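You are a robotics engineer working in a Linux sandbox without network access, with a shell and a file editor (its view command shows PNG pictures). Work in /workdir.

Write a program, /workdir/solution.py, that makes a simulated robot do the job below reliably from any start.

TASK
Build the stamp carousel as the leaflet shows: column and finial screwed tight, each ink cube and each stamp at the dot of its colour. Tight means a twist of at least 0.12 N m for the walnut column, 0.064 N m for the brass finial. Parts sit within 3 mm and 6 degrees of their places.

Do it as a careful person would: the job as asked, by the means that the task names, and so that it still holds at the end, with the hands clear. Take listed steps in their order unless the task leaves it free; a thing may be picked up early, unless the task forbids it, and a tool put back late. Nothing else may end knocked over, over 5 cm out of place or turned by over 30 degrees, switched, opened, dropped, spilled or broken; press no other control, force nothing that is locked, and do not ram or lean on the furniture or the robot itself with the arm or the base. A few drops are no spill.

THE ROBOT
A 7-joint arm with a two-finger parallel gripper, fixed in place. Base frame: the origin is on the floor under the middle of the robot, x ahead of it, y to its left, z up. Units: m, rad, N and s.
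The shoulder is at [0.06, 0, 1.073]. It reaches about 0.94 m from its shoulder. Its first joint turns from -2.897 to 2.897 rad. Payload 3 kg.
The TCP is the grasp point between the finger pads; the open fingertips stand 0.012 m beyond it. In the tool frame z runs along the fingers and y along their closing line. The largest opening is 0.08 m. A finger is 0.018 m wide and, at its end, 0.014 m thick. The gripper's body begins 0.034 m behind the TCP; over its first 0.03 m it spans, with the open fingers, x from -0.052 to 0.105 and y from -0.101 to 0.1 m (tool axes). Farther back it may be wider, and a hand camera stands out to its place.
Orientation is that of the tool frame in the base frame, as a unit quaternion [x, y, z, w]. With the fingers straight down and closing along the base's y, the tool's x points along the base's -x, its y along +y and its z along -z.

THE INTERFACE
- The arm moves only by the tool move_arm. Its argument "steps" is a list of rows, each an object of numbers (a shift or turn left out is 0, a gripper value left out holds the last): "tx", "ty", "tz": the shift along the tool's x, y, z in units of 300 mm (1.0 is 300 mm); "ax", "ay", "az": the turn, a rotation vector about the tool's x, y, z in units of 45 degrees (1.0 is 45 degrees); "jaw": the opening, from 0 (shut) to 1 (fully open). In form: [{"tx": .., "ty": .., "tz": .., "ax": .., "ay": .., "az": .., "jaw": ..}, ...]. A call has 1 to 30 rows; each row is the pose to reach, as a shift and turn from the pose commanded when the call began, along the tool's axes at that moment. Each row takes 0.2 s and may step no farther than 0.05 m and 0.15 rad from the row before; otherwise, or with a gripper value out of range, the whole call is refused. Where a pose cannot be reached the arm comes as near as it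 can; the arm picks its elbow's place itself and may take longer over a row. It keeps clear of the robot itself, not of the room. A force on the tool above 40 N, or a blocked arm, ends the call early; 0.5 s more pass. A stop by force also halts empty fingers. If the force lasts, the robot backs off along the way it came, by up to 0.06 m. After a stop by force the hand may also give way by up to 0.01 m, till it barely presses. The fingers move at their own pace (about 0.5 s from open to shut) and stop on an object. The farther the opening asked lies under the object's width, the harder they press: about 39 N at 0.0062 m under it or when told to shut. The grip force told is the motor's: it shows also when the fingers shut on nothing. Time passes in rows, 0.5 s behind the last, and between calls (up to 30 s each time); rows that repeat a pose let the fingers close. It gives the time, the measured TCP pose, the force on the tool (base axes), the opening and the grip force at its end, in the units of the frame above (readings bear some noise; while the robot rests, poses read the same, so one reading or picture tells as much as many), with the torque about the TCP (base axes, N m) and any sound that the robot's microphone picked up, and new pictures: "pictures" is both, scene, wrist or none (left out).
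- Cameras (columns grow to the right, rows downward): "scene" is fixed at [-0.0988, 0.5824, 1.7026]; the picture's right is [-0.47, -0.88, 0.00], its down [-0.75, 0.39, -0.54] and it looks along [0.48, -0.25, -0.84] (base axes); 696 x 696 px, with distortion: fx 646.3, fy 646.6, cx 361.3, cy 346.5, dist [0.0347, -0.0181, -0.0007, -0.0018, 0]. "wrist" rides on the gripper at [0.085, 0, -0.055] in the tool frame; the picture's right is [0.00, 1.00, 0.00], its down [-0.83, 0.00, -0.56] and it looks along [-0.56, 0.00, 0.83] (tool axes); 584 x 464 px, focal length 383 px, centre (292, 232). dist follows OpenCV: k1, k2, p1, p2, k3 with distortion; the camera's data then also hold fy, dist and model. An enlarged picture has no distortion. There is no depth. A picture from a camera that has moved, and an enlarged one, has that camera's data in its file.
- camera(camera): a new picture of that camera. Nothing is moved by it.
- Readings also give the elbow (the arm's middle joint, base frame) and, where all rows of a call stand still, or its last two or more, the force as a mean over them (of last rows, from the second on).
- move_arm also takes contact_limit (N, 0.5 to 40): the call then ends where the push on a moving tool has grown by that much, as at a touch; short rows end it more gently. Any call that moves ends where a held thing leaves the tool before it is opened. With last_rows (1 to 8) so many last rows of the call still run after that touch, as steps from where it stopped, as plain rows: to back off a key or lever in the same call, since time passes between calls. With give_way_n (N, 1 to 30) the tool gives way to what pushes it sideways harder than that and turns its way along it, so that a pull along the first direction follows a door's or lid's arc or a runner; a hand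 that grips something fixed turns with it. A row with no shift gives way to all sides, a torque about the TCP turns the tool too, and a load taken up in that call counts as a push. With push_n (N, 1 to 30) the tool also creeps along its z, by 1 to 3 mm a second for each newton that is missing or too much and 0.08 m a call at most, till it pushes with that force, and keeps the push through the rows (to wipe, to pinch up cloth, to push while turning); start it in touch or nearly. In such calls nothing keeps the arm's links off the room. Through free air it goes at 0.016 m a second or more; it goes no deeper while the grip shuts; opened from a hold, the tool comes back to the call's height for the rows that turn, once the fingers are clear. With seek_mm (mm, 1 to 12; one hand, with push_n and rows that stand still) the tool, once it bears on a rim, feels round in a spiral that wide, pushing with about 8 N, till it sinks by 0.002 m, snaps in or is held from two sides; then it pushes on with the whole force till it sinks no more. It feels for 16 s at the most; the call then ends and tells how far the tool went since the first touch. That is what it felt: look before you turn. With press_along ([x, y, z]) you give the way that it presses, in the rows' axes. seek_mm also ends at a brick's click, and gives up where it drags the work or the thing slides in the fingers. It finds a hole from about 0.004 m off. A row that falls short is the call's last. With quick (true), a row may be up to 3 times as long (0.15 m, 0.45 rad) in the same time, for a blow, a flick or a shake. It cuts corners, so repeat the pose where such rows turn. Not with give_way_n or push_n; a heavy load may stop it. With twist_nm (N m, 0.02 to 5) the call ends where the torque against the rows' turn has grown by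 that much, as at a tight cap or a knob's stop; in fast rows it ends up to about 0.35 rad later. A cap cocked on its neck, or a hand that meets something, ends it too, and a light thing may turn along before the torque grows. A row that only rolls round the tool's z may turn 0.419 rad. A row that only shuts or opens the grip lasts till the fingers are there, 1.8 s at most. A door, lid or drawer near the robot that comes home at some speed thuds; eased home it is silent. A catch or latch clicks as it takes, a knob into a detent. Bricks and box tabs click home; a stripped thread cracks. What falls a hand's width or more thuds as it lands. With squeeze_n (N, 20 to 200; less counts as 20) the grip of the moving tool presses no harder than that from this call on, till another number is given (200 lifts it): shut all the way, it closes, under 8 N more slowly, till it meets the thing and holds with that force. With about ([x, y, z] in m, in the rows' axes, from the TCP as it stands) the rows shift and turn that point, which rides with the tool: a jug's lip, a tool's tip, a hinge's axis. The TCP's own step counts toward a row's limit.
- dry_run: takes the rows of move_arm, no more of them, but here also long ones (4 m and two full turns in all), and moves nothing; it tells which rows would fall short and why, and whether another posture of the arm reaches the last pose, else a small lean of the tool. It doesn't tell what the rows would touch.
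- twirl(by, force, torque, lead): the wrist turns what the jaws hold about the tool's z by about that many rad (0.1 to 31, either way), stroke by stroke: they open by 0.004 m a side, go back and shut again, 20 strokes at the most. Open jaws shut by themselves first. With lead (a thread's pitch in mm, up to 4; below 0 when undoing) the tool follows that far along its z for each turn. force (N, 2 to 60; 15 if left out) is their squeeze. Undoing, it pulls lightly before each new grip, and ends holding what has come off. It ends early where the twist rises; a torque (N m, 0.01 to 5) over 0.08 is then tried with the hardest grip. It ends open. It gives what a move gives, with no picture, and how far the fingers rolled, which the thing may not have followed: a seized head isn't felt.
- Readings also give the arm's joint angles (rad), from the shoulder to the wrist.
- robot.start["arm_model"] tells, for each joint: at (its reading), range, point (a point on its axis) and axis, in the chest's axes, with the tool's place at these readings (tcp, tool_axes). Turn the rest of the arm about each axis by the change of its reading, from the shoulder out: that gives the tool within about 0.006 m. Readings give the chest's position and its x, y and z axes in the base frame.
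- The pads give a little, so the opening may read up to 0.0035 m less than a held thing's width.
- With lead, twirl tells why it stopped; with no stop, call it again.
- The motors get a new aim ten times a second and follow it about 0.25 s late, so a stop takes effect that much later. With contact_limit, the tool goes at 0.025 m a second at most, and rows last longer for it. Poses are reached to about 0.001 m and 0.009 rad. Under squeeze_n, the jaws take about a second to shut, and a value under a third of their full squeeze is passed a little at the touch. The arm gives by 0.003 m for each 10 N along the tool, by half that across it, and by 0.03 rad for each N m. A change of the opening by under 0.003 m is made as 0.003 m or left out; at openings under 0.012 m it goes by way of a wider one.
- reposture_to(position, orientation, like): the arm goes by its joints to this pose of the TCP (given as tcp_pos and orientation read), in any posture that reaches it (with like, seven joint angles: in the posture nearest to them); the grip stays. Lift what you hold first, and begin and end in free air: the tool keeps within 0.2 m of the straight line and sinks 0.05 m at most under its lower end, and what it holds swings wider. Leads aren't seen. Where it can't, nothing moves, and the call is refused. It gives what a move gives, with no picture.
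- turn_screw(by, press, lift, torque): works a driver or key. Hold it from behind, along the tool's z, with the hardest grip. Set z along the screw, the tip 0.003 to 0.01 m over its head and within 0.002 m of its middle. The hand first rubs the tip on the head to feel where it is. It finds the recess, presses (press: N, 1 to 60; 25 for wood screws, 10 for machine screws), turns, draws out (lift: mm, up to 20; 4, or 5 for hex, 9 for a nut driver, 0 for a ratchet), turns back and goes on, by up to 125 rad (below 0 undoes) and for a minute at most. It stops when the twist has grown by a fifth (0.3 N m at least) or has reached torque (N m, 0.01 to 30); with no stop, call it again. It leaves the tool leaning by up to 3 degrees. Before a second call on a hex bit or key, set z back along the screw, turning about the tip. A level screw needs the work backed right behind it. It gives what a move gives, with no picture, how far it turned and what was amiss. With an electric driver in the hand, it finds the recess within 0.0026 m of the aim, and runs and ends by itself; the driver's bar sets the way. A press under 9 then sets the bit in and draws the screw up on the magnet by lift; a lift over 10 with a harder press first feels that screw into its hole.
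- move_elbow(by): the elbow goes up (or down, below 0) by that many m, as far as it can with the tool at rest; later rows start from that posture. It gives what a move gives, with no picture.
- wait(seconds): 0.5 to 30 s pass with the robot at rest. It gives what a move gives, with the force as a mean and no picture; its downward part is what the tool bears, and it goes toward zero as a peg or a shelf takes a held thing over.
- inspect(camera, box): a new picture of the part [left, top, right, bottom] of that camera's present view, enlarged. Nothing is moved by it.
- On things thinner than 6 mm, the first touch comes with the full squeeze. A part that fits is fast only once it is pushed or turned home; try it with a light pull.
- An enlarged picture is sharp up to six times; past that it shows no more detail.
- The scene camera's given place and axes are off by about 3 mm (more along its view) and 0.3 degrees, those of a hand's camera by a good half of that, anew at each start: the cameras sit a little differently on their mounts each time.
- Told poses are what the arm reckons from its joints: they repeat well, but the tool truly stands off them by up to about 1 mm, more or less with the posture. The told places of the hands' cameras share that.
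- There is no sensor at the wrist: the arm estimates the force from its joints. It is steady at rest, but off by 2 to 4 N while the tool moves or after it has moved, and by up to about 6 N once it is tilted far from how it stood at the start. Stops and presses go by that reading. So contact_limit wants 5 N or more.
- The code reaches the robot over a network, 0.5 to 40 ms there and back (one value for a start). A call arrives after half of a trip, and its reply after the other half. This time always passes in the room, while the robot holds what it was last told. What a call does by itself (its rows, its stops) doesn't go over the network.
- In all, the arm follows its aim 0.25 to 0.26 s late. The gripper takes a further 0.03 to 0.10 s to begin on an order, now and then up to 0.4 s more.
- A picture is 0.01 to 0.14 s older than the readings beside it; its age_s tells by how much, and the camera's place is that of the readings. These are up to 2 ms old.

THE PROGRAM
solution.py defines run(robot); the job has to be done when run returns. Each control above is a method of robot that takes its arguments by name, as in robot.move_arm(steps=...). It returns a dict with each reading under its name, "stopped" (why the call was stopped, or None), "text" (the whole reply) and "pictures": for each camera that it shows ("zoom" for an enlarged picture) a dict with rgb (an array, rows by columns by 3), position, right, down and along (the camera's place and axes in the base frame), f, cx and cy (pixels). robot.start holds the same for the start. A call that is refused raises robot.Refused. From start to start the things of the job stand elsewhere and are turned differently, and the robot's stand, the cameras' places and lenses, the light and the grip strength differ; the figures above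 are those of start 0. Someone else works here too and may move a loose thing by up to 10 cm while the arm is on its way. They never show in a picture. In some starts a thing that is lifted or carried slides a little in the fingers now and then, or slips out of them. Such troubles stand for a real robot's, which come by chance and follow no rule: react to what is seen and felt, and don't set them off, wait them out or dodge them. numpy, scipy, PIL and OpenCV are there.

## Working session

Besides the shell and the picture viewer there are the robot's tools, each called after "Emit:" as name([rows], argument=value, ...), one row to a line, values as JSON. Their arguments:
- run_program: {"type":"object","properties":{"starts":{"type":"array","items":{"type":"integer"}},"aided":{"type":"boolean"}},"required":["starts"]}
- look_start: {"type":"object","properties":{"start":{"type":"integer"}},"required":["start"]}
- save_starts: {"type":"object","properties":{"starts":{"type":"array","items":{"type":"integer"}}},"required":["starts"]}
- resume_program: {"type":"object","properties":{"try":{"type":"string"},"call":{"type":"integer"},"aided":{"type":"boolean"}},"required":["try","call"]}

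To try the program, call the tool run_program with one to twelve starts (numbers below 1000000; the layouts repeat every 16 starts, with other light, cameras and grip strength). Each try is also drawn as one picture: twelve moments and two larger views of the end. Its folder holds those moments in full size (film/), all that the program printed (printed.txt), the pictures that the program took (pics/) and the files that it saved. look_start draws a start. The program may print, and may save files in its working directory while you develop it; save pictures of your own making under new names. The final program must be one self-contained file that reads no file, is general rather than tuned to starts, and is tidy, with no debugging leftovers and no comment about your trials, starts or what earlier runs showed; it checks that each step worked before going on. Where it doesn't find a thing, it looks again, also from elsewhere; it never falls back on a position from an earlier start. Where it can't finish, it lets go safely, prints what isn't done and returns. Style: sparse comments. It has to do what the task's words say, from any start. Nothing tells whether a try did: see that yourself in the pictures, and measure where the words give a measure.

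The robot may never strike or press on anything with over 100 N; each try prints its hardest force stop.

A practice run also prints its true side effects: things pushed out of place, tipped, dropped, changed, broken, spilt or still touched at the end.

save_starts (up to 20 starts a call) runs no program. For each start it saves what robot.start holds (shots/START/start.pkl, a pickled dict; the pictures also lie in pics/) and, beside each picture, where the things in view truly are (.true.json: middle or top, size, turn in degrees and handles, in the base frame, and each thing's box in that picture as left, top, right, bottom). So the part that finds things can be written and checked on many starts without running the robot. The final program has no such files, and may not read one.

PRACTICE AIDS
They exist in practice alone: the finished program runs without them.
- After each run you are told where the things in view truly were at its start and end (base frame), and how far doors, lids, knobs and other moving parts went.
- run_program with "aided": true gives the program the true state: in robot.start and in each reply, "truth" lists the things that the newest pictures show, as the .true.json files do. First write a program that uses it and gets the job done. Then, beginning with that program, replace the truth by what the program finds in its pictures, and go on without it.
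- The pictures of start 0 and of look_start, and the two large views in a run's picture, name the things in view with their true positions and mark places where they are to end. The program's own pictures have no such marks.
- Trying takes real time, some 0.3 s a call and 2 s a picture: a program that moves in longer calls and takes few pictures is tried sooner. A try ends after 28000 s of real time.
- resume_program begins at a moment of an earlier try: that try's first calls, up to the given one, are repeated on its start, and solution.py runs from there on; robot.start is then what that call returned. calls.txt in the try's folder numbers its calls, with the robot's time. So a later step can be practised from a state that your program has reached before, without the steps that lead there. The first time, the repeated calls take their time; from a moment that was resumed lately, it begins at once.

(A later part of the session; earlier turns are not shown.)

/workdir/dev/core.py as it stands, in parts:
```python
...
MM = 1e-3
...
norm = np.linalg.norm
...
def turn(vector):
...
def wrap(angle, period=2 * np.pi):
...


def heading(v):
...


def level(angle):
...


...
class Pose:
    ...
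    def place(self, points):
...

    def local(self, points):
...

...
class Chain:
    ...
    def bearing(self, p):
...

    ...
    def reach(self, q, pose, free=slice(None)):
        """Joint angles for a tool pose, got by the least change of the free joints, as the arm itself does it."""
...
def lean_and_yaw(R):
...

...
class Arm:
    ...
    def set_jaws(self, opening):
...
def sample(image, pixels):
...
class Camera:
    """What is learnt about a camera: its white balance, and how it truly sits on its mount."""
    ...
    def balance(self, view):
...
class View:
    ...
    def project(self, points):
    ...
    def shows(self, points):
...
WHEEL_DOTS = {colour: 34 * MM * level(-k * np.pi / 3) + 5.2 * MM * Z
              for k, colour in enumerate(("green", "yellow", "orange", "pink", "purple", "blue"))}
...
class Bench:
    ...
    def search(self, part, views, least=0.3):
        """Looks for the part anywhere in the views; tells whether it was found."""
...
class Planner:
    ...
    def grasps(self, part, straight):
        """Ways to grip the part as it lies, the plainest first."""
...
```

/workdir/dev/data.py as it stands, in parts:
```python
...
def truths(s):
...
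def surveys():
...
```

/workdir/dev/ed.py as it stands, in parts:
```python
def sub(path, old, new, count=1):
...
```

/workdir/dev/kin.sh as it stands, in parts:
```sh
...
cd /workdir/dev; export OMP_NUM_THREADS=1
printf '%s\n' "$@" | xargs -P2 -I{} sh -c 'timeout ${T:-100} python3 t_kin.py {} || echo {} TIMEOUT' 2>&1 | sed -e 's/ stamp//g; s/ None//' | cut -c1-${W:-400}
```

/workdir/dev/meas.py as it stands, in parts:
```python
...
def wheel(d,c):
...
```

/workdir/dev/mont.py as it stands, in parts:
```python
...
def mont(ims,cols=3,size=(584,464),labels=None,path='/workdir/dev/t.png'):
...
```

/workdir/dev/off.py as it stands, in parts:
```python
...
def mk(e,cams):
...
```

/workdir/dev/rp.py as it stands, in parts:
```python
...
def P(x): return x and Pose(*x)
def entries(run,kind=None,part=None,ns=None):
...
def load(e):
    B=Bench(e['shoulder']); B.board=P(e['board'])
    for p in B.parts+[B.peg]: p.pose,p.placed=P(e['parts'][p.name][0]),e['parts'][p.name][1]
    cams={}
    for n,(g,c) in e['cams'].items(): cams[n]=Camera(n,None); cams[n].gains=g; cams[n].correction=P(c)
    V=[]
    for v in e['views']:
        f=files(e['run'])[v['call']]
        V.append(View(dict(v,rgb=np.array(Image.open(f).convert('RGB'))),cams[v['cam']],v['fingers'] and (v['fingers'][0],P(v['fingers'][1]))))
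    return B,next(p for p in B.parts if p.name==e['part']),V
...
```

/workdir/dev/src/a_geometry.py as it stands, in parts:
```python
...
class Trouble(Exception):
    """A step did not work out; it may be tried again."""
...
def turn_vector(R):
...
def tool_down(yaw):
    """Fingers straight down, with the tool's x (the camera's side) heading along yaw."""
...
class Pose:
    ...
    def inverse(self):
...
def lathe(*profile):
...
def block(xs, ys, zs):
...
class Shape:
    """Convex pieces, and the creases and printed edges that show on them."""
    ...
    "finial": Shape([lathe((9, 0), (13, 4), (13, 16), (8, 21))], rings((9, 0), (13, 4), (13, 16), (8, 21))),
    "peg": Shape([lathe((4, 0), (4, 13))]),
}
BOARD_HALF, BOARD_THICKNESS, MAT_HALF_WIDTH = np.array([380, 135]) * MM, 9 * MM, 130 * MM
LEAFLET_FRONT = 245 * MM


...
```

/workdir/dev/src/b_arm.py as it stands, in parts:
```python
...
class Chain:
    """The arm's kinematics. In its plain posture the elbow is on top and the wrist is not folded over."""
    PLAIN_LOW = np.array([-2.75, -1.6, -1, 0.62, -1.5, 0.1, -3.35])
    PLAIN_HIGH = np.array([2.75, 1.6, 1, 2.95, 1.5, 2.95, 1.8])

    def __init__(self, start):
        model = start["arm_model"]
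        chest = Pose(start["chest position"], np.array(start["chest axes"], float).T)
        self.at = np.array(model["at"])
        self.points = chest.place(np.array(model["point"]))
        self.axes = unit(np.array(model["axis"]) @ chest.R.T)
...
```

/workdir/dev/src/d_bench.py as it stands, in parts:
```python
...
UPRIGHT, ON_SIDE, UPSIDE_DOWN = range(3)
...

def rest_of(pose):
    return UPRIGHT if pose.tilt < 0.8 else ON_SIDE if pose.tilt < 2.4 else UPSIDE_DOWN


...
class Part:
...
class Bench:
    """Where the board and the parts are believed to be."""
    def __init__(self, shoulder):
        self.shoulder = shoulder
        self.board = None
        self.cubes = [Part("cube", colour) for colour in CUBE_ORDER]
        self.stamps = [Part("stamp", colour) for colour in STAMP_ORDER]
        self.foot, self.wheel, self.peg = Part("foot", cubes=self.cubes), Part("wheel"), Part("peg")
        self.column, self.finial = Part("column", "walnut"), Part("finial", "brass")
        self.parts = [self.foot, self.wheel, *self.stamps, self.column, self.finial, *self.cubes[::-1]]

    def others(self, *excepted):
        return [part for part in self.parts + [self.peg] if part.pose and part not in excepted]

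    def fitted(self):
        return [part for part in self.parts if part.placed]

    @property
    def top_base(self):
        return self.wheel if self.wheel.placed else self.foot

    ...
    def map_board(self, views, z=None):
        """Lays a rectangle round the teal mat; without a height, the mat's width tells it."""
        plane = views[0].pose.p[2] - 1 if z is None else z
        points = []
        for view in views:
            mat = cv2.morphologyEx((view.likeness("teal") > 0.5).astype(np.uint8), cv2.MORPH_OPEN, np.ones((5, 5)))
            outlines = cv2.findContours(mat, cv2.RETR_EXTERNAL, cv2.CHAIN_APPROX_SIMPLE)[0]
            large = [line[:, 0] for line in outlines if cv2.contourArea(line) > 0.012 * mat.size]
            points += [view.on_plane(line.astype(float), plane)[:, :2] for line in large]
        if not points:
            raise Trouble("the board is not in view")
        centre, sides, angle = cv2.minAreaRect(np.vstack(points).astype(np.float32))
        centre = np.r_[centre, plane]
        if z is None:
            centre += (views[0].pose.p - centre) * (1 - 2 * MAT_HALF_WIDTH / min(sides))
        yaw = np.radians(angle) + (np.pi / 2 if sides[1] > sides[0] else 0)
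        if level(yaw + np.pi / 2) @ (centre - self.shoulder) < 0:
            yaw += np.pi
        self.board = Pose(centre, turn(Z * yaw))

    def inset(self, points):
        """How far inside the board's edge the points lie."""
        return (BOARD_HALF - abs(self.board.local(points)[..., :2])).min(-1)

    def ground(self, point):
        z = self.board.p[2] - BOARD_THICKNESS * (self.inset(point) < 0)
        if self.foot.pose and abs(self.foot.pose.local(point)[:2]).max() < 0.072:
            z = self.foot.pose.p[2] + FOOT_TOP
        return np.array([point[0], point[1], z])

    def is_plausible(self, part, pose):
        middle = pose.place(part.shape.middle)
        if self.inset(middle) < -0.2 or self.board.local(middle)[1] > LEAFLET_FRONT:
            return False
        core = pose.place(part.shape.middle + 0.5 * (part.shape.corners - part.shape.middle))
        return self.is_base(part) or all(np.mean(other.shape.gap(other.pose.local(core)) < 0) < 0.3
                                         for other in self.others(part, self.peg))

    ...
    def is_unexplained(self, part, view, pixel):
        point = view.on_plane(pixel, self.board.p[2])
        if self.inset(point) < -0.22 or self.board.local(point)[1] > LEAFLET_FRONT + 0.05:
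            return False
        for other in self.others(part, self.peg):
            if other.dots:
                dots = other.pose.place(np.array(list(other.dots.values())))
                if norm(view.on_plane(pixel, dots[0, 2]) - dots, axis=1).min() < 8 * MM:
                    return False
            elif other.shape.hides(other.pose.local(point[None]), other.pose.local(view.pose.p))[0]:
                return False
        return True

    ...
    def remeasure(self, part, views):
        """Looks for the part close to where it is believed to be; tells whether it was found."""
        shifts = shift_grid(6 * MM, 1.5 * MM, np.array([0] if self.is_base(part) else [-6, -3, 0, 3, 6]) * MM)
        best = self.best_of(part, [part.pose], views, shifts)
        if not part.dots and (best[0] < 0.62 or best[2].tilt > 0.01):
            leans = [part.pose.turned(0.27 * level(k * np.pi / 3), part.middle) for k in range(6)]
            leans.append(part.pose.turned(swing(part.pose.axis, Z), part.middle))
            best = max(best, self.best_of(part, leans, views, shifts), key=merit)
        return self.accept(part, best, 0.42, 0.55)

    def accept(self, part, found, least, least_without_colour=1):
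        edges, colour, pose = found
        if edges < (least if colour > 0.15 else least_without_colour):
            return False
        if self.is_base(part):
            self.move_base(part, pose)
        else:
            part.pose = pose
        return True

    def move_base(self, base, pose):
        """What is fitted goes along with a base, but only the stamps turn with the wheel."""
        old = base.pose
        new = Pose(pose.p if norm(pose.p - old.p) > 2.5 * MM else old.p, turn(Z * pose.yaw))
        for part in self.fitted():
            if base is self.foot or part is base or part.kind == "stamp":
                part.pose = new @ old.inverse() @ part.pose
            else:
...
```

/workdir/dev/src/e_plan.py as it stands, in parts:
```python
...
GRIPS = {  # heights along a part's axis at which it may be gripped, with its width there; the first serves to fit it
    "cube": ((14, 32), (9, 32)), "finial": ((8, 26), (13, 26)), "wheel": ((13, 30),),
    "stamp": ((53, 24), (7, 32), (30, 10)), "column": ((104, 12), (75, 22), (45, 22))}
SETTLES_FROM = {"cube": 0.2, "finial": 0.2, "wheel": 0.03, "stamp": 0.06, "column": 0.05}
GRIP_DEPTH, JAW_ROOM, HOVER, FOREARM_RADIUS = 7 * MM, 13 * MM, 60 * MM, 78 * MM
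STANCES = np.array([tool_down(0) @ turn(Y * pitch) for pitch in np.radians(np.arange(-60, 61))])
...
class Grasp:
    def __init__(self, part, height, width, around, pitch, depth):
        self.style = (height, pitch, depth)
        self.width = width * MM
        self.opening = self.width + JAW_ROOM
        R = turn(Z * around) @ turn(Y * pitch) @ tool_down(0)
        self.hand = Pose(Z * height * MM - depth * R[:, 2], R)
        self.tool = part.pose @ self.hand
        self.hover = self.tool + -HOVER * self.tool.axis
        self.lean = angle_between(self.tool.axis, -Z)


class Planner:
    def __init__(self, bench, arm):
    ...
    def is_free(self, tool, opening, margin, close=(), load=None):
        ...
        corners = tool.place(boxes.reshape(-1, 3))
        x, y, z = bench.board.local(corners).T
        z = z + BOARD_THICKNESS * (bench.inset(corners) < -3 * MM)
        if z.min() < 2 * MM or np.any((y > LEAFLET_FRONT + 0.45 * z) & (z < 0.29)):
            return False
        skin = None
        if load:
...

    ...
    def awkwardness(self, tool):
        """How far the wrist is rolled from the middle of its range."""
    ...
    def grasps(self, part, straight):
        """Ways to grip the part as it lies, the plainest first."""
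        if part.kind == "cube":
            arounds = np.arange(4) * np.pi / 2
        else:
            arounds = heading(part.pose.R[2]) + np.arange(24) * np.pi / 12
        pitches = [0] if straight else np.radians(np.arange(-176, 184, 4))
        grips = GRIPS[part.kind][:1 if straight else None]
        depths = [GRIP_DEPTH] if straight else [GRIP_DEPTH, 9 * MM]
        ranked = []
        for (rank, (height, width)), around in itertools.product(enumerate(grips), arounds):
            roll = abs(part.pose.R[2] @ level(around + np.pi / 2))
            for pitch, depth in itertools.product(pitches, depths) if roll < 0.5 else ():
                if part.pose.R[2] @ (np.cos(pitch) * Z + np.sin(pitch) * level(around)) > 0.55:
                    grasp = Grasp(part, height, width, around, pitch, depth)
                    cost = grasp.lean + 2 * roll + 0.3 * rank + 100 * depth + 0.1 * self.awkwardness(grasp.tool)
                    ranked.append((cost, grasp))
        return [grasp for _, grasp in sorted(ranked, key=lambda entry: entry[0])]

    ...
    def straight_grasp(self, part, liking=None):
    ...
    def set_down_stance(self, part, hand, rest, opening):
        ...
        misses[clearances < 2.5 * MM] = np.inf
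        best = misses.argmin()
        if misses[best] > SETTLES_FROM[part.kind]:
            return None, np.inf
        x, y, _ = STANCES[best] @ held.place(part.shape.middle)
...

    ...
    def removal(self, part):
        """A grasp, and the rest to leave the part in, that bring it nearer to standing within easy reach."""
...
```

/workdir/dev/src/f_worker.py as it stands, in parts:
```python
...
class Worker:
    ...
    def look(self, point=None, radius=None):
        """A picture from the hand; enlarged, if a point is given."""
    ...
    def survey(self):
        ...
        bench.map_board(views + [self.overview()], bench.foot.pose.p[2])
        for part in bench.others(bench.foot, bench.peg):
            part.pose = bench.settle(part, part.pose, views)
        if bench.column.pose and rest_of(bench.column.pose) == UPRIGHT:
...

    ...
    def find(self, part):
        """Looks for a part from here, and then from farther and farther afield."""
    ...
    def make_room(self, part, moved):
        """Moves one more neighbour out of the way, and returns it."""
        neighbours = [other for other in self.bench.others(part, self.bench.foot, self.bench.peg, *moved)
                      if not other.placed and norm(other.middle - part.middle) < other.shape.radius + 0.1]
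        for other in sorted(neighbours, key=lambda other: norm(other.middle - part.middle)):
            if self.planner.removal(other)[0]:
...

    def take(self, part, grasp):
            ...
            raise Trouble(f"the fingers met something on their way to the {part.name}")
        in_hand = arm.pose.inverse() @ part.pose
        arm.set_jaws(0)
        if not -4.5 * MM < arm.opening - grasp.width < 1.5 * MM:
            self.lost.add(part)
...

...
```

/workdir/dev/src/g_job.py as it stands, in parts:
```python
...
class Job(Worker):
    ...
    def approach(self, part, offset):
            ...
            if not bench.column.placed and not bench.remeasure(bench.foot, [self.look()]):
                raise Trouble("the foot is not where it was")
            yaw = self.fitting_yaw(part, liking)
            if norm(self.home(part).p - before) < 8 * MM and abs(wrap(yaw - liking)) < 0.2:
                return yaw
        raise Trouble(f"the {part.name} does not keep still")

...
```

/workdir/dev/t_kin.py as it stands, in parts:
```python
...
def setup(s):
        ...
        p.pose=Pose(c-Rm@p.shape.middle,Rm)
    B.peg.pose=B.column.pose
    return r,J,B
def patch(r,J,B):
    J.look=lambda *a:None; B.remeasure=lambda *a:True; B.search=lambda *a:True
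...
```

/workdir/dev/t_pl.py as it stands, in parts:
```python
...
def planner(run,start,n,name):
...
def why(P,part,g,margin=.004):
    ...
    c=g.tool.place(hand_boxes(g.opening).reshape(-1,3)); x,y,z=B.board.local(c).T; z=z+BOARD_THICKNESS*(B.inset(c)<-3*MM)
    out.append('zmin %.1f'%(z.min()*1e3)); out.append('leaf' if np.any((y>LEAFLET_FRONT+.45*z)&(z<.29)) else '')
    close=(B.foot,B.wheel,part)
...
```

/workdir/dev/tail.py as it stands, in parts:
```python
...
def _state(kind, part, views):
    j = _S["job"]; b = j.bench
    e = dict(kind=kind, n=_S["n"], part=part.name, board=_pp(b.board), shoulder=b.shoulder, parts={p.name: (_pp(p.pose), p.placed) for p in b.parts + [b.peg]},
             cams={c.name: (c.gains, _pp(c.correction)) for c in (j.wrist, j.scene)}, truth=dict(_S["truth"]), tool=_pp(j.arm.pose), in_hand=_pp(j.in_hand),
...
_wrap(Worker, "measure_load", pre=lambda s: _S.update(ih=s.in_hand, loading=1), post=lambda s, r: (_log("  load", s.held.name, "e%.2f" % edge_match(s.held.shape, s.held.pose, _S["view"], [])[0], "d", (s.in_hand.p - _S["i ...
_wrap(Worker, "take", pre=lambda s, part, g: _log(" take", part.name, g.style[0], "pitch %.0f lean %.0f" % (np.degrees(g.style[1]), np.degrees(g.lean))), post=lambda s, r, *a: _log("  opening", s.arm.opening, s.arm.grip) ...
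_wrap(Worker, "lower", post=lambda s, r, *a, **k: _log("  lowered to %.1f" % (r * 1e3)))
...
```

```bash
cd /workdir/dev; sed -n 608,616p ../runs/016_start14/calls.txt | cut -c1-200; cat > t_err2.py <<'E'
from rp import *
import re
for run in sys.argv[1:]:
    L=[l for l in open(f'/workdir/runs/{run}/log.txt')]
    rems=list(entries(run,('rem',),'stamp'))
    for e in entries(run,('load',),'stamp'):
        nxt=[l for l in L if l.split()[0].isdigit() and int(l.split()[0])>e['n']]
        i=next((i for i,l in enumerate(nxt[:6]) if 'lowered' in l),None)
        if i is None or not e['parts']['wheel'][1] or not any('home?' in l for l in nxt[i:i+6]): continue
        tcp=np.array(re.search(r'\[(.*?)\]',nxt[i-1]).group(1).split(),float); F=re.search(r'F \[(.*?)\]',nxt[i-1]).group(1)
        W=P(e['parts']['wheel'][0]); col=e['part'].split()[0]; out=heading(WHEEL_DOTS[col]); H=W@Pose(level(out)*.06,turn(Z*out))
        see=next(l for l in nxt[i:] if 'see '+e['part'] in l); est=np.array(re.search(r'\[(.*?)\]',see).group(1).split(),float); er=np.array(re.search(r'ERR \[(.*?)\]',see).group(1).split(),float)
        sw=next(l for l in nxt[i:] if 'see wheel' in l); we=np.array(re.search(r'\[(.*?)\]',sw).group(1).split(),float); wer=np.array(re.search(r'ERR \[(.*?)\]',sw).group(1).split(),float)
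        ld=[l for l in L if l.split()[0]==str(e['n']) and 'load' in l][0]
        f=lambda p:H.local(p*1e-3)[:2]*1e3
        print(run[-7:],col[:3],'tcp',f(tcp),'est',f(est),'true',f(est-er),'wheel est',f(we)+[60,0],'true',f(we-wer)+[60,0],'tool yaw %.0f'%np.degrees(wrap(P(e['tool']).yaw-H.yaw)),re.search(r'rot .*? p \[.*?\]',ld).group(0),nxt[i].split()[-1])
E
python3 t_err2.py 016_start3 016_start4 016_start14 015_start5 | sed 's/  */ /g'
```

```text
608 1268.9 s move_arm
609 1270.2 s move_arm
610 1273.2 s move_arm
611 1274.5 s move_arm
612 1275.8 s move_arm
613 1278.4 s move_arm
614 1279.5 s move_arm
615 1281.2 s move_arm
616 1282.0 s move_arm
_start3 yel tcp [ 0.5 -0.2] est [-0.4 0.4] true [0.6 0.1] wheel est [-0.6 -0.3] true [ 0. -0.9] tool yaw -0 rot [0.4 0. 0.1] p [-0.5 -0.5 60.4] -2.0
_start3 ora tcp [-0.2 0.1] est [-0.4 0.3] true [-0.2 0.6] wheel est [0. 0.2] true [1.7 0.1] tool yaw 0 rot [ 0.1 -0. 0. ] p [ 0.1 0. 60. ] -1.8
_start3 pin tcp [-0.5 -0.5] est [-0.3 -0.7] true [-1.2 -0.8] wheel est [0.3 0.4] true [-0.2 1.5] tool yaw 0 rot [ 0.2 -0. -0. ] p [-0.5 -0.1 60.5] -1.5
_start3 pur tcp [ 0. -0.2] est [-0.1 -2.2] true [-0.6 -1.9] wheel est [-0.1 0.6] true [-1.4 0.5] tool yaw -0 rot [0. 0.1 0.1] p [-0.1 -0.1 60.4] -2.1
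_start3 blu tcp [0.6 0.2] est [ 1.5 -0.8] true [ 1. -0.8] wheel est [0. 0.6] true [-0.8 0.4] tool yaw 20 rot [-0. 0.1 -0.1] p [ 0.1 0.1 60.8] -2.6
_start3 gre tcp [ 0.1 -0.5] est [0.8 4.6] true [1.2 3.4] wheel est [0.2 0.2] true [ 0.3 -0.5] tool yaw -0 rot [ 0.4 0. -0.1] p [ 0.2 -0.8 60. ] -1.6
_start4 yel tcp [-0.4 0.2] est [-1.2 0.2] true [-0.6 -0.2] wheel est [-0.1 -0.3] true [ 0.9 -0.3] tool yaw -0 rot [ 0.1 -0. -0. ] p [ 0. -0.4 60.3] -0.9
_start4 ora tcp [0.6 0.5] est [ 0.6 -0.3] true [-0. -0.6] wheel est [0.5 0.5] true [0.8 0.6] tool yaw 0 rot [-0.1 0. 0. ] p [-0.2 0.5 59.9] -1.2
_start4 pin tcp [ 0.5 -0.6] est [ 0.5 -1.1] true [ 0.1 -1.1] wheel est [0.1 0.2] true [-0.2 1. ] tool yaw 0 rot [ 0.3 -0. -0. ] p [ 0.1 -0.9 60.1] -1.3
_start4 pur tcp [-0.6 -0.3] est [-0.1 -3. ] true [-0.6 -3.1] wheel est [ 0.4 -0.4] true [ 0.2 -0.5] tool yaw -0 rot [-0.2 -0. -0.1] p [ 0. 0.5 59.9] -1.0
_start4 blu tcp [ 0.2 -0.5] est [-0.6 0.7] true [-0.6 0.3] wheel est [0.5 0.3] true [ 0.6 -0.1] tool yaw -40 rot [ 0.4 -0. 0.1] p [-0.4 -0.7 58.9] -0.5
_start4 gre tcp [ 0.5 -0.4] est [-0.3 0. ] true [-0.2 -0.7] wheel est [-0.1 0.6] true [0.3 0.5] tool yaw -0 rot [ 0.1 -0.1 0. ] p [ 0. -0. 59.5] -1.1
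start14 yel tcp [ 0.6 -0.3] est [1.2 1.1] true [0.6 0.1] wheel est [-0.1 -0.1] true [-0.8 -0.6] tool yaw -0 rot [0.3 0. 0. ] p [-0. -0.8 60.7] -2.0
start14 ora tcp [-0.3 -0.4] est [-1.3 -0.6] true [-1.8 -0.8] wheel est [ 0.2 -0.1] true [ 0. -1.] tool yaw -0 rot [ 0.2 -0.1 -0. ] p [ 0.3 -0.2 64.7] -1.5
start14 pin tcp [ 0.4 -0.6] est [ 0.6 -3.5] true [ 0.8 -4.3] wheel est [ 1.5 -0.7] true [ 1.9 -0.5] tool yaw 0 rot [ 0.2 -0.1 0. ] p [-0.1 -0.1 60.7] -2.3
start14 pur tcp [0.4 1. ] est [3.1 2.8] true [3.5 3.5] wheel est [1.6 1. ] true [2.2 1. ] tool yaw -0 rot [-0.2 -0. 0. ] p [-0. 1.3 60. ] -1.8
start14 pur tcp [-0. 0.2] est [-0.1 -1.3] true [ 0.3 -1.1] wheel est [2.1 0.6] true [2.2 1. ] tool yaw -0 rot [-0.2 -0. 0. ] p [ 0.2 0.3 61.6] -2.1
start14 gre tcp [-0. -0.4] est [ 0.7 -0.1] true [ 0.3 -0.4] wheel est [-0.8 1.6] true [-2. 1.3] tool yaw 0 rot [ 0.2 0. -0.1] p [ 0.2 -0.7 60.5] -2.2
_start5 yel tcp [-0.1 -0.2] est [-0.4 -0.5] true [ 0.2 -0.2] wheel est [0.4 0.3] true [ 0.2 -0.1] tool yaw -1 rot [-0.2 -0. 0.1] p [ 0.7 0.4 59.4] -0.8
_start5 ora tcp [0.2 0.9] est [-0.2 0.7] true [-0.3 0.9] wheel est [-0. 0.4] true [1. 0.6] tool yaw -0 rot [-0.2 -0. -0.1] p [-0.3 0.6 60.2] -1.1
_start5 pin tcp [-0.6 -0.3] est [-0.3 -0.7] true [-1. -0.7] wheel est [-0.2 0.5] true [-0. 1.2] tool yaw 0 rot [ 0.3 -0.1 -0.1] p [ 0.5 -0.7 59.3] -0.8
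_start5 pur tcp [-0.2 -1.2] est [-0.6 -1.6] true [-0.7 -1.4] wheel est [-0.6 0.6] true [-1. 0.5] tool yaw -0 rot [-0.1 -0. -0.1] p [ 0.2 -0.1 60.1] -1.4
_start5 blu tcp [-0.2 -0.8] est [-1.1 -1. ] true [-1.3 -1.6] wheel est [-0.2 0.2] true [-0.1 -0.1] tool yaw 20 rot [ 0.1 -0.1 -0. ] p [ 0.1 -0.2 59.8] -1.1
_start5 gre tcp [ 0.3 -0.2] est [-1.1 1. ] true [-0.7 0.6] wheel est [ 0.4 -0.3] true [ 0.1 -1.2] tool yaw -20 rot [-0.1 -0.1 0. ] p [-0.5 0.3 59.2] -0.4
```

```bash
cd /workdir/dev; cat > t_pl2.py <<'E'
from t_pl import *
np.set_printoptions(precision=2)
B,part,P_,e=planner('016_start1',1,345,'brass finial')
C=P_.arm.chain; print(C.low,C.high)
for g in P_.grasps(part,True)[:24:4]:
    pose=g.tool; wrist = pose.p - 0.21 * pose.axis; b=C.bearing(wrist); roll = wrap(b + np.pi - lean_and_yaw(pose.R)[1] + 0.8) - 0.8
    print(norm(wrist-C.shoulder), C.reach([b, 0.4, 0, 1.9, 0, 0.8, roll], pose, [0, 1, 3, 4, 5, 6]))
# leaflet plane from the scene pictures: bottom edge on the table
import json
for s in (0,1,3,14):
    st=pickle.load(open(f'/workdir/shots/{s}/start.pkl','rb')); print(s,[t['name'] for t in json.load(open(f'/workdir/shots/{s}/pics/000_scene.true.json'))['things'] if 'stamp' not in t['name'] and 'cube' not in t['name']])
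E
python3 t_pl2.py; grep -n "0704\|070[0-4]" <(ls ../runs/016_start14) ; python3 rp.py 016_start14 2 0704_search_blue_stamp
```

```text
[-2.8  -1.67 -2.8   0.16 -2.8  -0.52 -3.59] [2.8  1.67 2.8  2.98 2.8  3.06 2.02]
0.4086156217314627 [ 0.53  0.37  0.    2.69 -0.    0.08 -0.67]
0.4086156217314627 [ 0.53  0.37  0.    2.69 -0.    0.08 -0.14]
0.4086156217314627 [ 0.53  0.37  0.    2.69 -0.    0.08  0.38]
0.4086156217314627 [ 0.53  0.37  0.    2.69 -0.    0.08  0.9 ]
0.4086156217314627 [0.53 0.37 0.   2.69 0.   0.08 1.42]
0.4086156217314627 [0.53 0.37 0.   2.69 0.   0.08 1.95]
0 ['carousel foot', 'notched wheel', 'walnut column', 'brass finial']
1 ['carousel foot', 'notched wheel', 'walnut column', 'brass finial', 'teal craft board']
3 ['carousel foot', 'notched wheel', 'walnut column', 'brass finial']
14 ['carousel foot', 'notched wheel', 'walnut column', 'brass finial', 'teal craft board']
85:v0704_rem_green_stamp.jpg
86:v0704_rem_wheel.jpg
87:v0704_search_blue_stamp.jpg
```

View /workdir/dev/t.jpg

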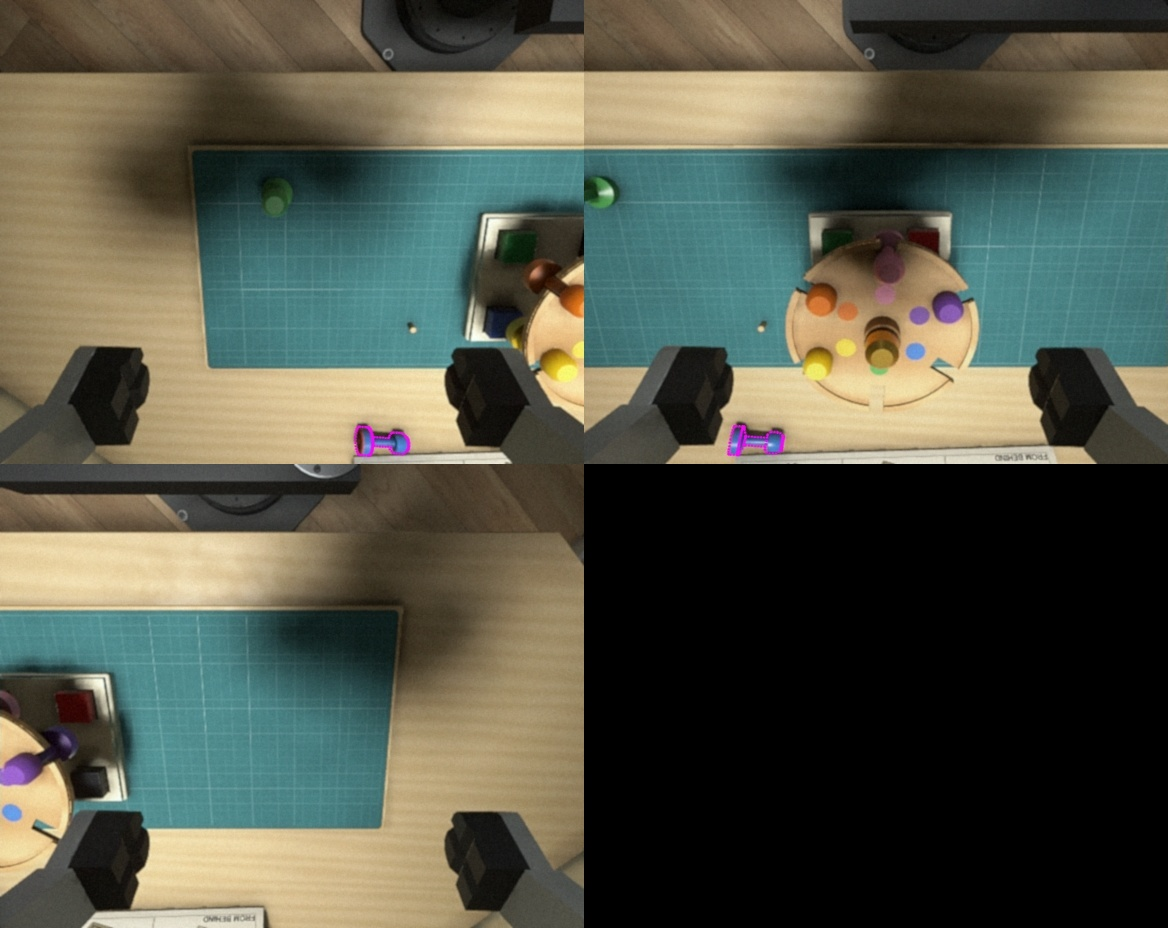

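```bash
cd /workdir/dev; cat > t_leaf.py <<'E'
from off import *
import pickle
out=[]
for s in range(16):
    st=pickle.load(open(f'/workdir/shots/{s}/start.pkl','rb')); T=truths(s); pic=st['pictures']['scene']
    f=T['carousel foot']; tb=T.get('teal craft board')
    R=turn(Z*np.radians(f['yaw'])); board=Pose(np.array([*f['centre'][:2],.7405])-R@[0,.01,0],R)
    xs,ys=np.meshgrid(np.arange(-300,300)*MM,np.arange(320,200,-1)*MM)
    Pw=board.place(np.dstack([xs,ys,0*xs])); V=View(pic,Camera('scene',None)); L=V.told.local(Pw).reshape(-1,3)
    K=np.array([[pic['f'],0,pic['cx']-.5],[0,pic.get('fy',pic['f']),pic['cy']-.5],[0,0,1]])
    px=cv2.projectPoints(L,np.zeros(3),np.zeros(3),K,np.array(pic.get('dist',[0]*5),float))[0].reshape(*xs.shape,2).astype(np.float32)
    im=cv2.remap(pic['rgb'],px,None,cv2.INTER_LINEAR)
    for y in (245,265): im[320-y,::4]=(255,0,0)
    cv2.putText(im,str(s),(3,15),0,.5,(0,0,255),2); out.append(im)
cv2.imwrite('t.jpg',np.vstack([np.hstack(out[i:i+2]) for i in range(0,16,2)])[...,::-1])
E
python3 t_leaf.py
```

```text
(no output)
```

View /workdir/dev/t.jpg

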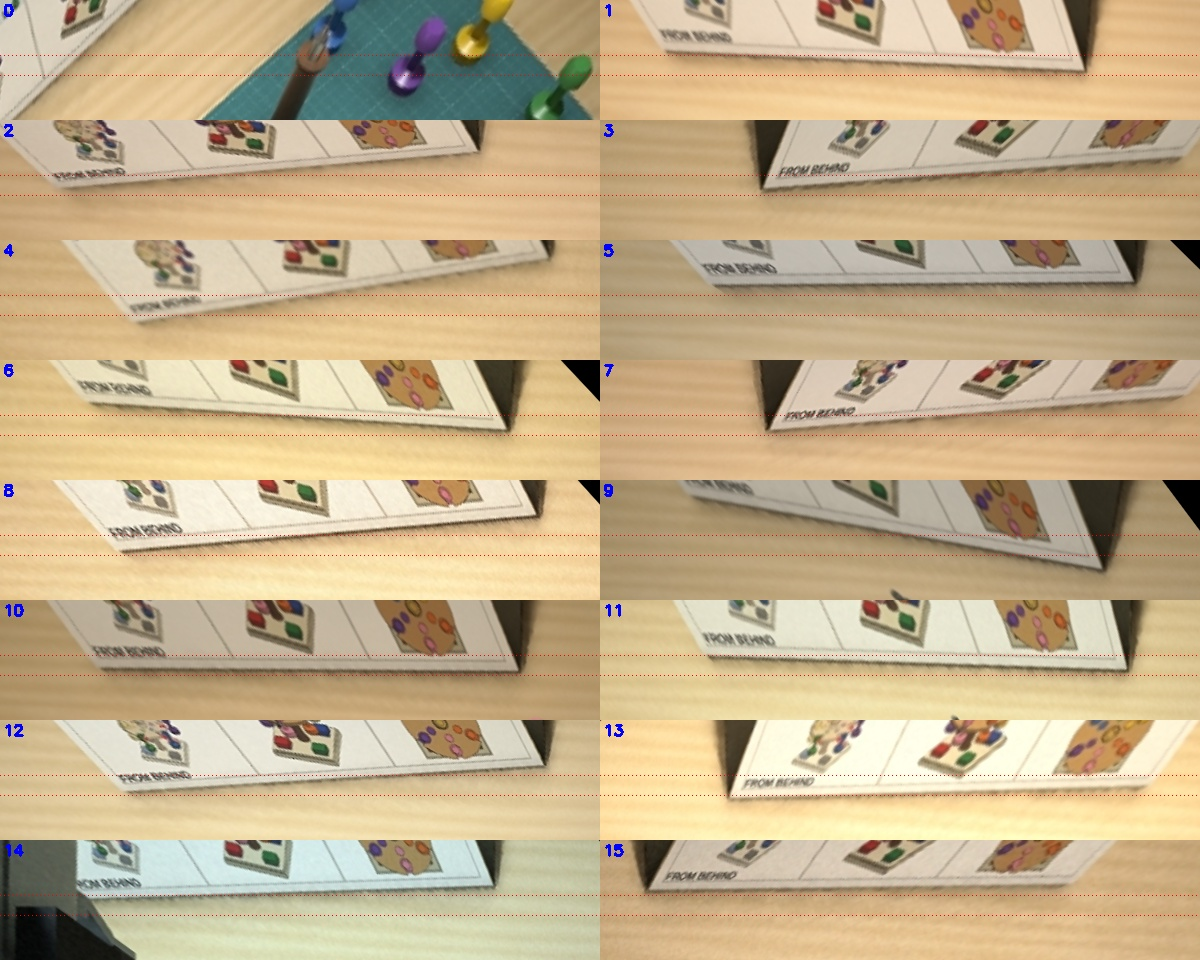

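```bash
cd /workdir/dev; python3 - <<'E'
from ed import sub
sub('src/a_geometry.py','''    "peg": Shape([lathe((4, 0), (4, 13))]),
}
BOARD_HALF, BOARD_THICKNESS, MAT_HALF_WIDTH = np.array([380, 135]) * MM, 9 * MM, 130 * MM
LEAFLET_FRONT = 245 * MM
''','''    "peg": Shape([lathe((4, 0), (4, 13))]),
    "leaflet": Shape([np.vstack([block((-213, 213), (0, 150), [0]), block((-213, 213), [120], [280])])]),
}
BOARD_HALF, BOARD_THICKNESS, MAT_HALF_WIDTH = np.array([380, 135]) * MM, 9 * MM, 130 * MM
''')
sub('src/b_arm.py','0.62, -1.5, 0.1, -3.35','0.62, -1.5, -0.3, -3.35')
sub('src/d_bench.py','''        self.foot, self.wheel, self.peg = Part("foot", cubes=self.cubes), Part("wheel"), Part("peg")
''','''        self.foot, self.wheel = Part("foot", cubes=self.cubes), Part("wheel")
        self.peg, self.leaflet = Part("peg"), Part("leaflet")
''')
sub('src/d_bench.py','''self.parts + [self.peg] if part.pose''','''self.parts + [self.peg, self.leaflet] if part.pose''')
sub('src/d_bench.py','''    def fitted(self):
        return [part for part in self.parts if part.placed]
''','''    def fitted(self):
        return [part for part in self.parts if part.placed]

    def loose(self):
        return [part for part in self.parts[1:] if part.pose and not part.placed]
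''')
sub('src/d_bench.py','''        self.board = Pose(centre, turn(Z * yaw))

''','''        self.board = Pose(centre, turn(Z * yaw))
        self.map_leaflet(views)

    def map_leaflet(self, views):
        """The leaflet leans behind the board; along its lower edge, wood gives way to pale paper."""
        edge = block(np.linspace(-0.21, 0.21, 43), (-7 * MM, 4 * MM), [0])
        places = self.board.place(block(np.arange(-0.14, 0.15, 0.01), np.arange(0.2, 0.34, 0.002), [-BOARD_THICKNESS]))
        best = -np.inf
        for yaw in self.board.yaw + np.radians(np.arange(-15, 16)):
            points, scores = places[:, None] + edge @ turn(Z * yaw).T, 0
            for view in views:
                paleness = sample(0.5 - view.saturation.clip(0, 0.45), view.project(points))
                seen = view.shows(points)
                scores += ((paleness[:, 1::2] - paleness[:, ::2]) * seen[:, 1::2] * seen[:, ::2]).sum(1)
            if scores.max() > best:
                best, self.leaflet.pose = scores.max(), Pose(places[scores.argmax()], turn(Z * yaw))

''')
sub('src/d_bench.py','''        middle = pose.place(part.shape.middle)
        if self.inset(middle) < -0.2 or self.board.local(middle)[1] > LEAFLET_FRONT:
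            return False
''','''        if self.inset(pose.place(part.shape.middle)) < -0.2:
            return False
''')
sub('src/d_bench.py','''        if self.inset(point) < -0.22 or self.board.local(point)[1] > LEAFLET_FRONT + 0.05:
''','''        if self.inset(point) < -0.22:
''')
sub('src/e_plan.py','''        x, y, z = bench.board.local(corners).T
        z = z + BOARD_THICKNESS * (bench.inset(corners) < -3 * MM)
        if z.min() < 2 * MM or np.any((y > LEAFLET_FRONT + 0.45 * z) & (z < 0.29)):
            return False
''','''        if np.any(corners[:, 2] + BOARD_THICKNESS * (bench.inset(corners) < -3 * MM) < bench.board.p[2] + 2 * MM):
            return False
''')
sub('src/f_worker.py','''        for part in bench.others(bench.foot, bench.peg):
            part.pose = bench.settle''','''        for part in bench.loose():
            part.pose = bench.settle''')
sub('src/f_worker.py','''        neighbours = [other for other in self.bench.others(part, self.bench.foot, self.bench.peg, *moved)
                      if not other.placed and norm(other.middle - part.middle) < other.shape.radius + 0.1]
''','''        neighbours = [other for other in self.bench.loose()
                      if other not in (part, *moved) and norm(other.middle - part.middle) < other.shape.radius + 0.1]
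''')
sub('tail.py','for p in b.parts + [b.peg]}','for p in b.parts + [b.peg, b.leaflet]}')
sub('rp.py','''    for p in B.parts+[B.peg]: p.pose,p.placed=P(e['parts'][p.name][0]),e['parts'][p.name][1]''','''    for p in B.parts+[B.peg,B.leaflet]:
        if p.name in e['parts']: p.pose,p.placed=P(e['parts'][p.name][0]),e['parts'][p.name][1]''')
E
./build.sh; cat off.py | head -40; cat > t_leaf2.py <<'E'
from off import *
import pickle
out=[]
for s,L,T in surveys():
    cams={n:Camera(n,None) for n in('wrist','scene')}; B=Bench(np.array([.06,0,1.07]))
    for n,tag in(('wrist','survey'),('scene','scene')): cams[n].balance(mk([e for e in L['pics'] if e['tag']==tag][0],cams))
    V={tag:[mk(e,cams) for e in L['pics'] if e['tag']==tag] for tag in('survey','scene')}
    t0=time.time(); B.map_board(V['scene'][:1]); a=B.leaflet.pose
    B.map_board(V['survey']+V['scene'][-1:],.7495); b=B.leaflet.pose
    print(s,np.round(B.board.local(a.p)*1e3),np.round(B.board.local(b.p)*1e3),np.round(np.degrees([a.yaw-B.board.yaw,b.yaw-B.board.yaw]),1),'%.1f'%(time.time()-t0))
    v=V['scene'][-1]; im=v.picture['rgb'].copy(); c=np.round(v.project(b.place(B.leaflet.shape.corners))).astype(int)
    for i,j in((0,2),(2,5),(5,4),(4,0),(2,3),(3,5)): cv2.line(im,tuple(map(int,c[i])),tuple(map(int,c[j])),(255,0,0),1,cv2.LINE_AA)
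    out.append(im)
mont(out[:6],3,(460,460),path='/workdir/dev/t.jpg')
E
python3 t_leaf2.py
```

```text
import sys,time; sys.path[:0]=['/workdir/dev']
from core import *; from data import *; from mont import *
np.set_printoptions(precision=1,suppress=True,linewidth=160)
def mk(e,cams):
    f=(finger_shape(e['opening']).pieces,Pose(*e['tool'])) if e['cam']=='wrist' else None
    return View(e['pic'],cams[e['cam']],f)
def tru(T,part):
    for n,t in T.items():
        if n.split()[-1]==part.kind and (part.colour is None or n.split()[0]==part.colour): return t
def draw(view,items,others=(),k=1):
    im=cv2.resize(view.picture['rgb'],None,fx=k,fy=k,interpolation=cv2.INTER_CUBIC).copy()
    for shape,pose in items:
        P,_,_=outline(view,shape,pose,others)
        for x,y in (view.project(P)+.5)*k-.5: cv2.circle(im,(int(round(x*8)),int(round(y*8))),6,(255,0,255),-1,cv2.LINE_AA,3)
    return im
0 [ 52. 266.  -6.] [ 80. 268.  -9.] [2.1 2. ] 2.3
14 [-31. 270. -13.] [-30. 270.  -9.] [2. 2.] 2.3
17 [-16. 261.  -5.] [-30. 258.  -9.] [-1.7 -3. ] 2.3
20 [ 23. 275. -21.] [ 20. 266.  -9.] [8.9 9. ] 2.3
29 [ 29. 253. -18.] [ 30. 256.  -9.] [1.9 2. ] 2.3
3 [ 75. 254.  -6.] [ 70. 270.  -9.] [0.2 4. ] 2.3
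6 [ -6. 269. -12.] [ 20. 270.  -9.] [-4. -4.] 2.5
9 [ -3. 263.  -2.] [  0. 274.  -9.] [-11.1 -10. ] 2.3
```

View /workdir/dev/t.jpg

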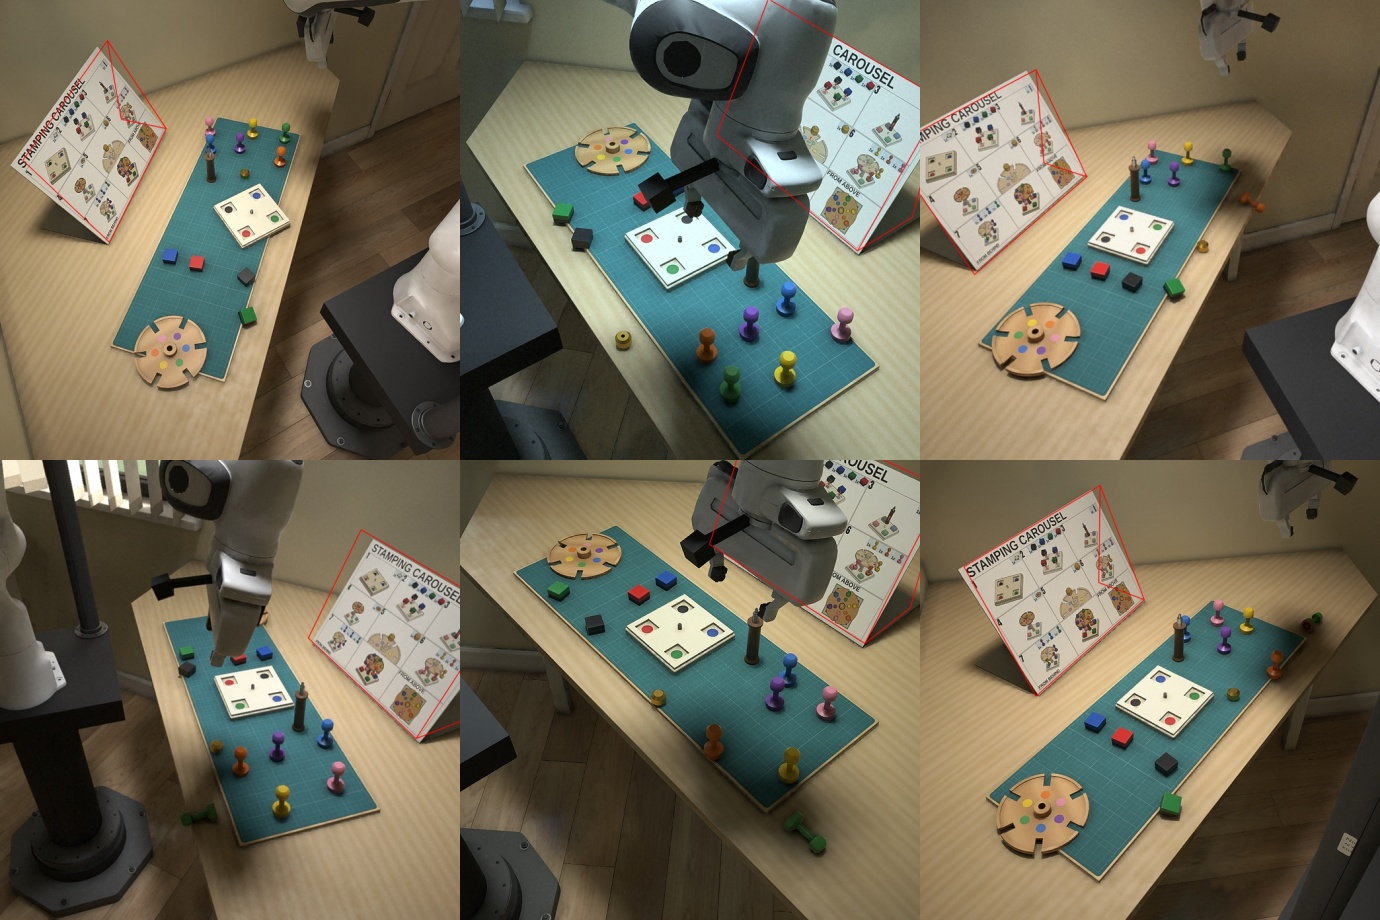

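```bash
cd /workdir/dev; python3 - <<'E'
from ed import sub
sub('src/a_geometry.py','block((-213, 213), (0, 150), [0]), block((-213, 213), [120], [280])','block((-230, 230), (0, 150), [0]), block((-230, 230), [120], [280])')
sub('src/e_plan.py','''"finial": ((8, 26), (13, 26)),''','''"finial": ((8, 26), (14, 26)),''')
sub('src/e_plan.py','''SETTLES_FROM =''','''LENGTHS = {"finial": 21, "stamp": 64}  # of the parts that can also be gripped by their ends
SETTLES_FROM =''')
sub('src/e_plan.py','''    def __init__(self, part, height, width, around, pitch, depth):
        self.style = (height, pitch, depth)
        self.width = width * MM
        self.opening = self.width + JAW_ROOM
        R = turn(Z * around) @ turn(Y * pitch) @ tool_down(0)
        self.hand = Pose(Z * height * MM - depth * R[:, 2], R)
        self.tool = part.pose @ self.hand
''','''    def __init__(self, part, height, width, around, lean, depth, aside):
        self.style = (height, *lean, depth, aside)
        self.width = width * MM
        self.opening = self.width + JAW_ROOM
        R = turn(Z * around) @ turn(lean) @ tool_down(0)
        self.hand = Pose(Z * height * MM + R @ [aside, 0, -depth], R)
        self.tool = part.pose @ self.hand
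''')
sub('src/e_plan.py','''        if part.kind == "cube":
            arounds = np.arange(4) * np.pi / 2
        else:
            arounds = heading(part.pose.R[2]) + np.arange(24) * np.pi / 12
        pitches = [0] if straight else np.radians(np.arange(-176, 184, 4))
        grips = GRIPS[part.kind][:1 if straight else None]
        depths = [GRIP_DEPTH] if straight else [GRIP_DEPTH, 9 * MM]
        ranked = []
        for (rank, (height, width)), around in itertools.product(enumerate(grips), arounds):
            roll = abs(part.pose.R[2] @ level(around + np.pi / 2))
            for pitch, depth in itertools.product(pitches, depths) if roll < 0.5 else ():
                if part.pose.R[2] @ (np.cos(pitch) * Z + np.sin(pitch) * level(around)) > 0.55:
                    grasp = Grasp(part, height, width, around, pitch, depth)
                    cost = grasp.lean + 2 * roll + 0.3 * rank + 100 * depth + 0.1 * self.awkwardness(grasp.tool)
                    ranked.append((cost, grasp))
        return''','''        up = part.pose.R[2]
        if part.kind == "cube":
            arounds = np.arange(4) * np.pi / 2
        else:
            arounds = heading(up if abs(up[2]) < 0.999 else self.bench.board.R[:, 0] @ part.pose.R) + np.arange(24) * np.pi / 12
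        pitches = [0] if straight else np.radians(np.arange(-176, 184, 4))
        grips = [(rank, height, width, Y * pitch) for rank, (height, width) in enumerate(GRIPS[part.kind])
                 for pitch in pitches if not (straight and rank)]
        if part.kind in LENGTHS and not straight:
            grips += [(3, LENGTHS[part.kind] / 2, LENGTHS[part.kind], X * side * np.pi / 2) for side in (1, -1)]
        offsets = [(GRIP_DEPTH, 0), (GRIP_DEPTH, 3 * MM), (GRIP_DEPTH, -3 * MM)] if straight else [(GRIP_DEPTH, 0), (9 * MM, 0)]
        ranked = []
        for rank, height, width, lean in grips:
            R = turn(lean)
            for around in arounds:
                _, roll, steepness = up @ turn(Z * around) @ R
                for depth, aside in offsets if abs(roll) < 0.5 and steepness > 0.55 else ():
                    grasp = Grasp(part, height, width, around, lean, depth, aside)
                    cost = grasp.lean + 2 * abs(roll) + 0.3 * rank + 100 * depth + 200 * abs(aside)
                    ranked.append((cost + 0.1 * self.awkwardness(grasp.tool), grasp))
        return''')
sub('src/e_plan.py','''        best = misses.argmin()
        if misses[best] > SETTLES_FROM[part.kind]:
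''','''        best = (misses - 0.01 * STANCES[:, 0, 0]).argmin()
        if misses[best] > SETTLES_FROM[part.kind] + 0.1 * (rest == ON_SIDE):
''')
sub('src/f_worker.py','''        in_hand = arm.pose.inverse() @ part.pose
        arm.set_jaws(0)
''','''        miss = arm.pose.inverse() @ grasp.tool  # the closing fingers undo it across the pads
        in_hand = Pose(miss.p * (X + Z), turn(turn_vector(miss.R) * Y)) @ grasp.hand.inverse()
        arm.set_jaws(0)
''')
sub('src/d_bench.py','''        return self.accept(part, best, 0.42, 0.55)

    def accept(self, part, found, least, least_without_colour=1):
''','''        return self.accept(part, best, 0.42, 0.55, 0 if self.finial.placed and len(views) > 1 else VIEW_DOUBT)

    def accept(self, part, found, least, least_without_colour=1, doubt=VIEW_DOUBT):
''')
sub('src/d_bench.py','self.move_base(part, pose)','self.move_base(part, pose, doubt)')
sub('src/d_bench.py','''    def move_base(self, base, pose):
        """What is fitted goes along with a base, but only the stamps turn with the wheel."""
''','''    def move_base(self, base, pose, doubt):
        """A shift within the doubt is ignored. What is fitted goes along, but only the stamps turn with the wheel."""
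''')
sub('src/d_bench.py','norm(pose.p - old.p) > 2.5 * MM','norm(pose.p - old.p) > doubt')
sub('src/d_bench.py','''

def rest_of(pose):''','''VIEW_DOUBT = 2.5 * MM


def rest_of(pose):''')
sub('src/g_job.py','''                raise Trouble("the foot is not where it was")
''','''                raise Trouble("the foot is not where it was")
            if bench.wheel.placed and not bench.remeasure(bench.wheel, [self.look()]):
                self.find(bench.wheel)
''')
sub('tail.py','"pitch %.0f lean %.0f" % (np.degrees(g.style[1]), np.degrees(g.lean))','np.degrees(g.style[1:3]), "aside", g.style[-1], "lean %.0f" % np.degrees(g.lean)')
sub('t_kin.py','''    B.peg.pose=B.column.pose
''','''    B.peg.pose=B.column.pose
    cam=Camera('scene',None); pic=st['pictures']['scene']; cam.balance(View(pic,cam)); B.map_leaflet([View(pic,cam)])
''')
sub('t_pl.py',"; out.append('leaf' if np.any((y>LEAFLET_FRONT+.45*z)&(z<.29)) else '')","")
E
grep -n "accept\b" tail.py | cut -c1-120; ./build.sh; cat > t_pl2.py <<'E'
from t_pl import *
for run,s,n,name in(('016_start1',1,345,'brass finial'),('016_start14',14,724,'blue stamp')):
    B,part,P_,e=planner(run,s,n,name); B.leaflet.pose=B.board@Pose([-.03,.27,-.009],turn(Z*.035))
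    t0=time.time(); g=P_.straight_grasp(part); r=None
    if not g: g,r=P_.removal(part)
    print(name,g and (np.round(g.style,3),np.degrees(g.lean)),r,'%.1f'%(time.time()-t0))
E
python3 t_pl2.py
```

```text
57:_wrap(Bench, "accept", pre=lambda s, part, found, *a: (_log("  see", part.name, "e%.2f c%.2f" % found[:2], _desc(part
brass finial (array([8., 0., 0., 0., 0., 0.]), np.float64(0.00011470791299645578)) None 0.0
blue stamp (array([32. , -1.6, -0. , -0. ,  0. ,  0. ]), np.float64(5.637649688459938)) 1 0.9
```

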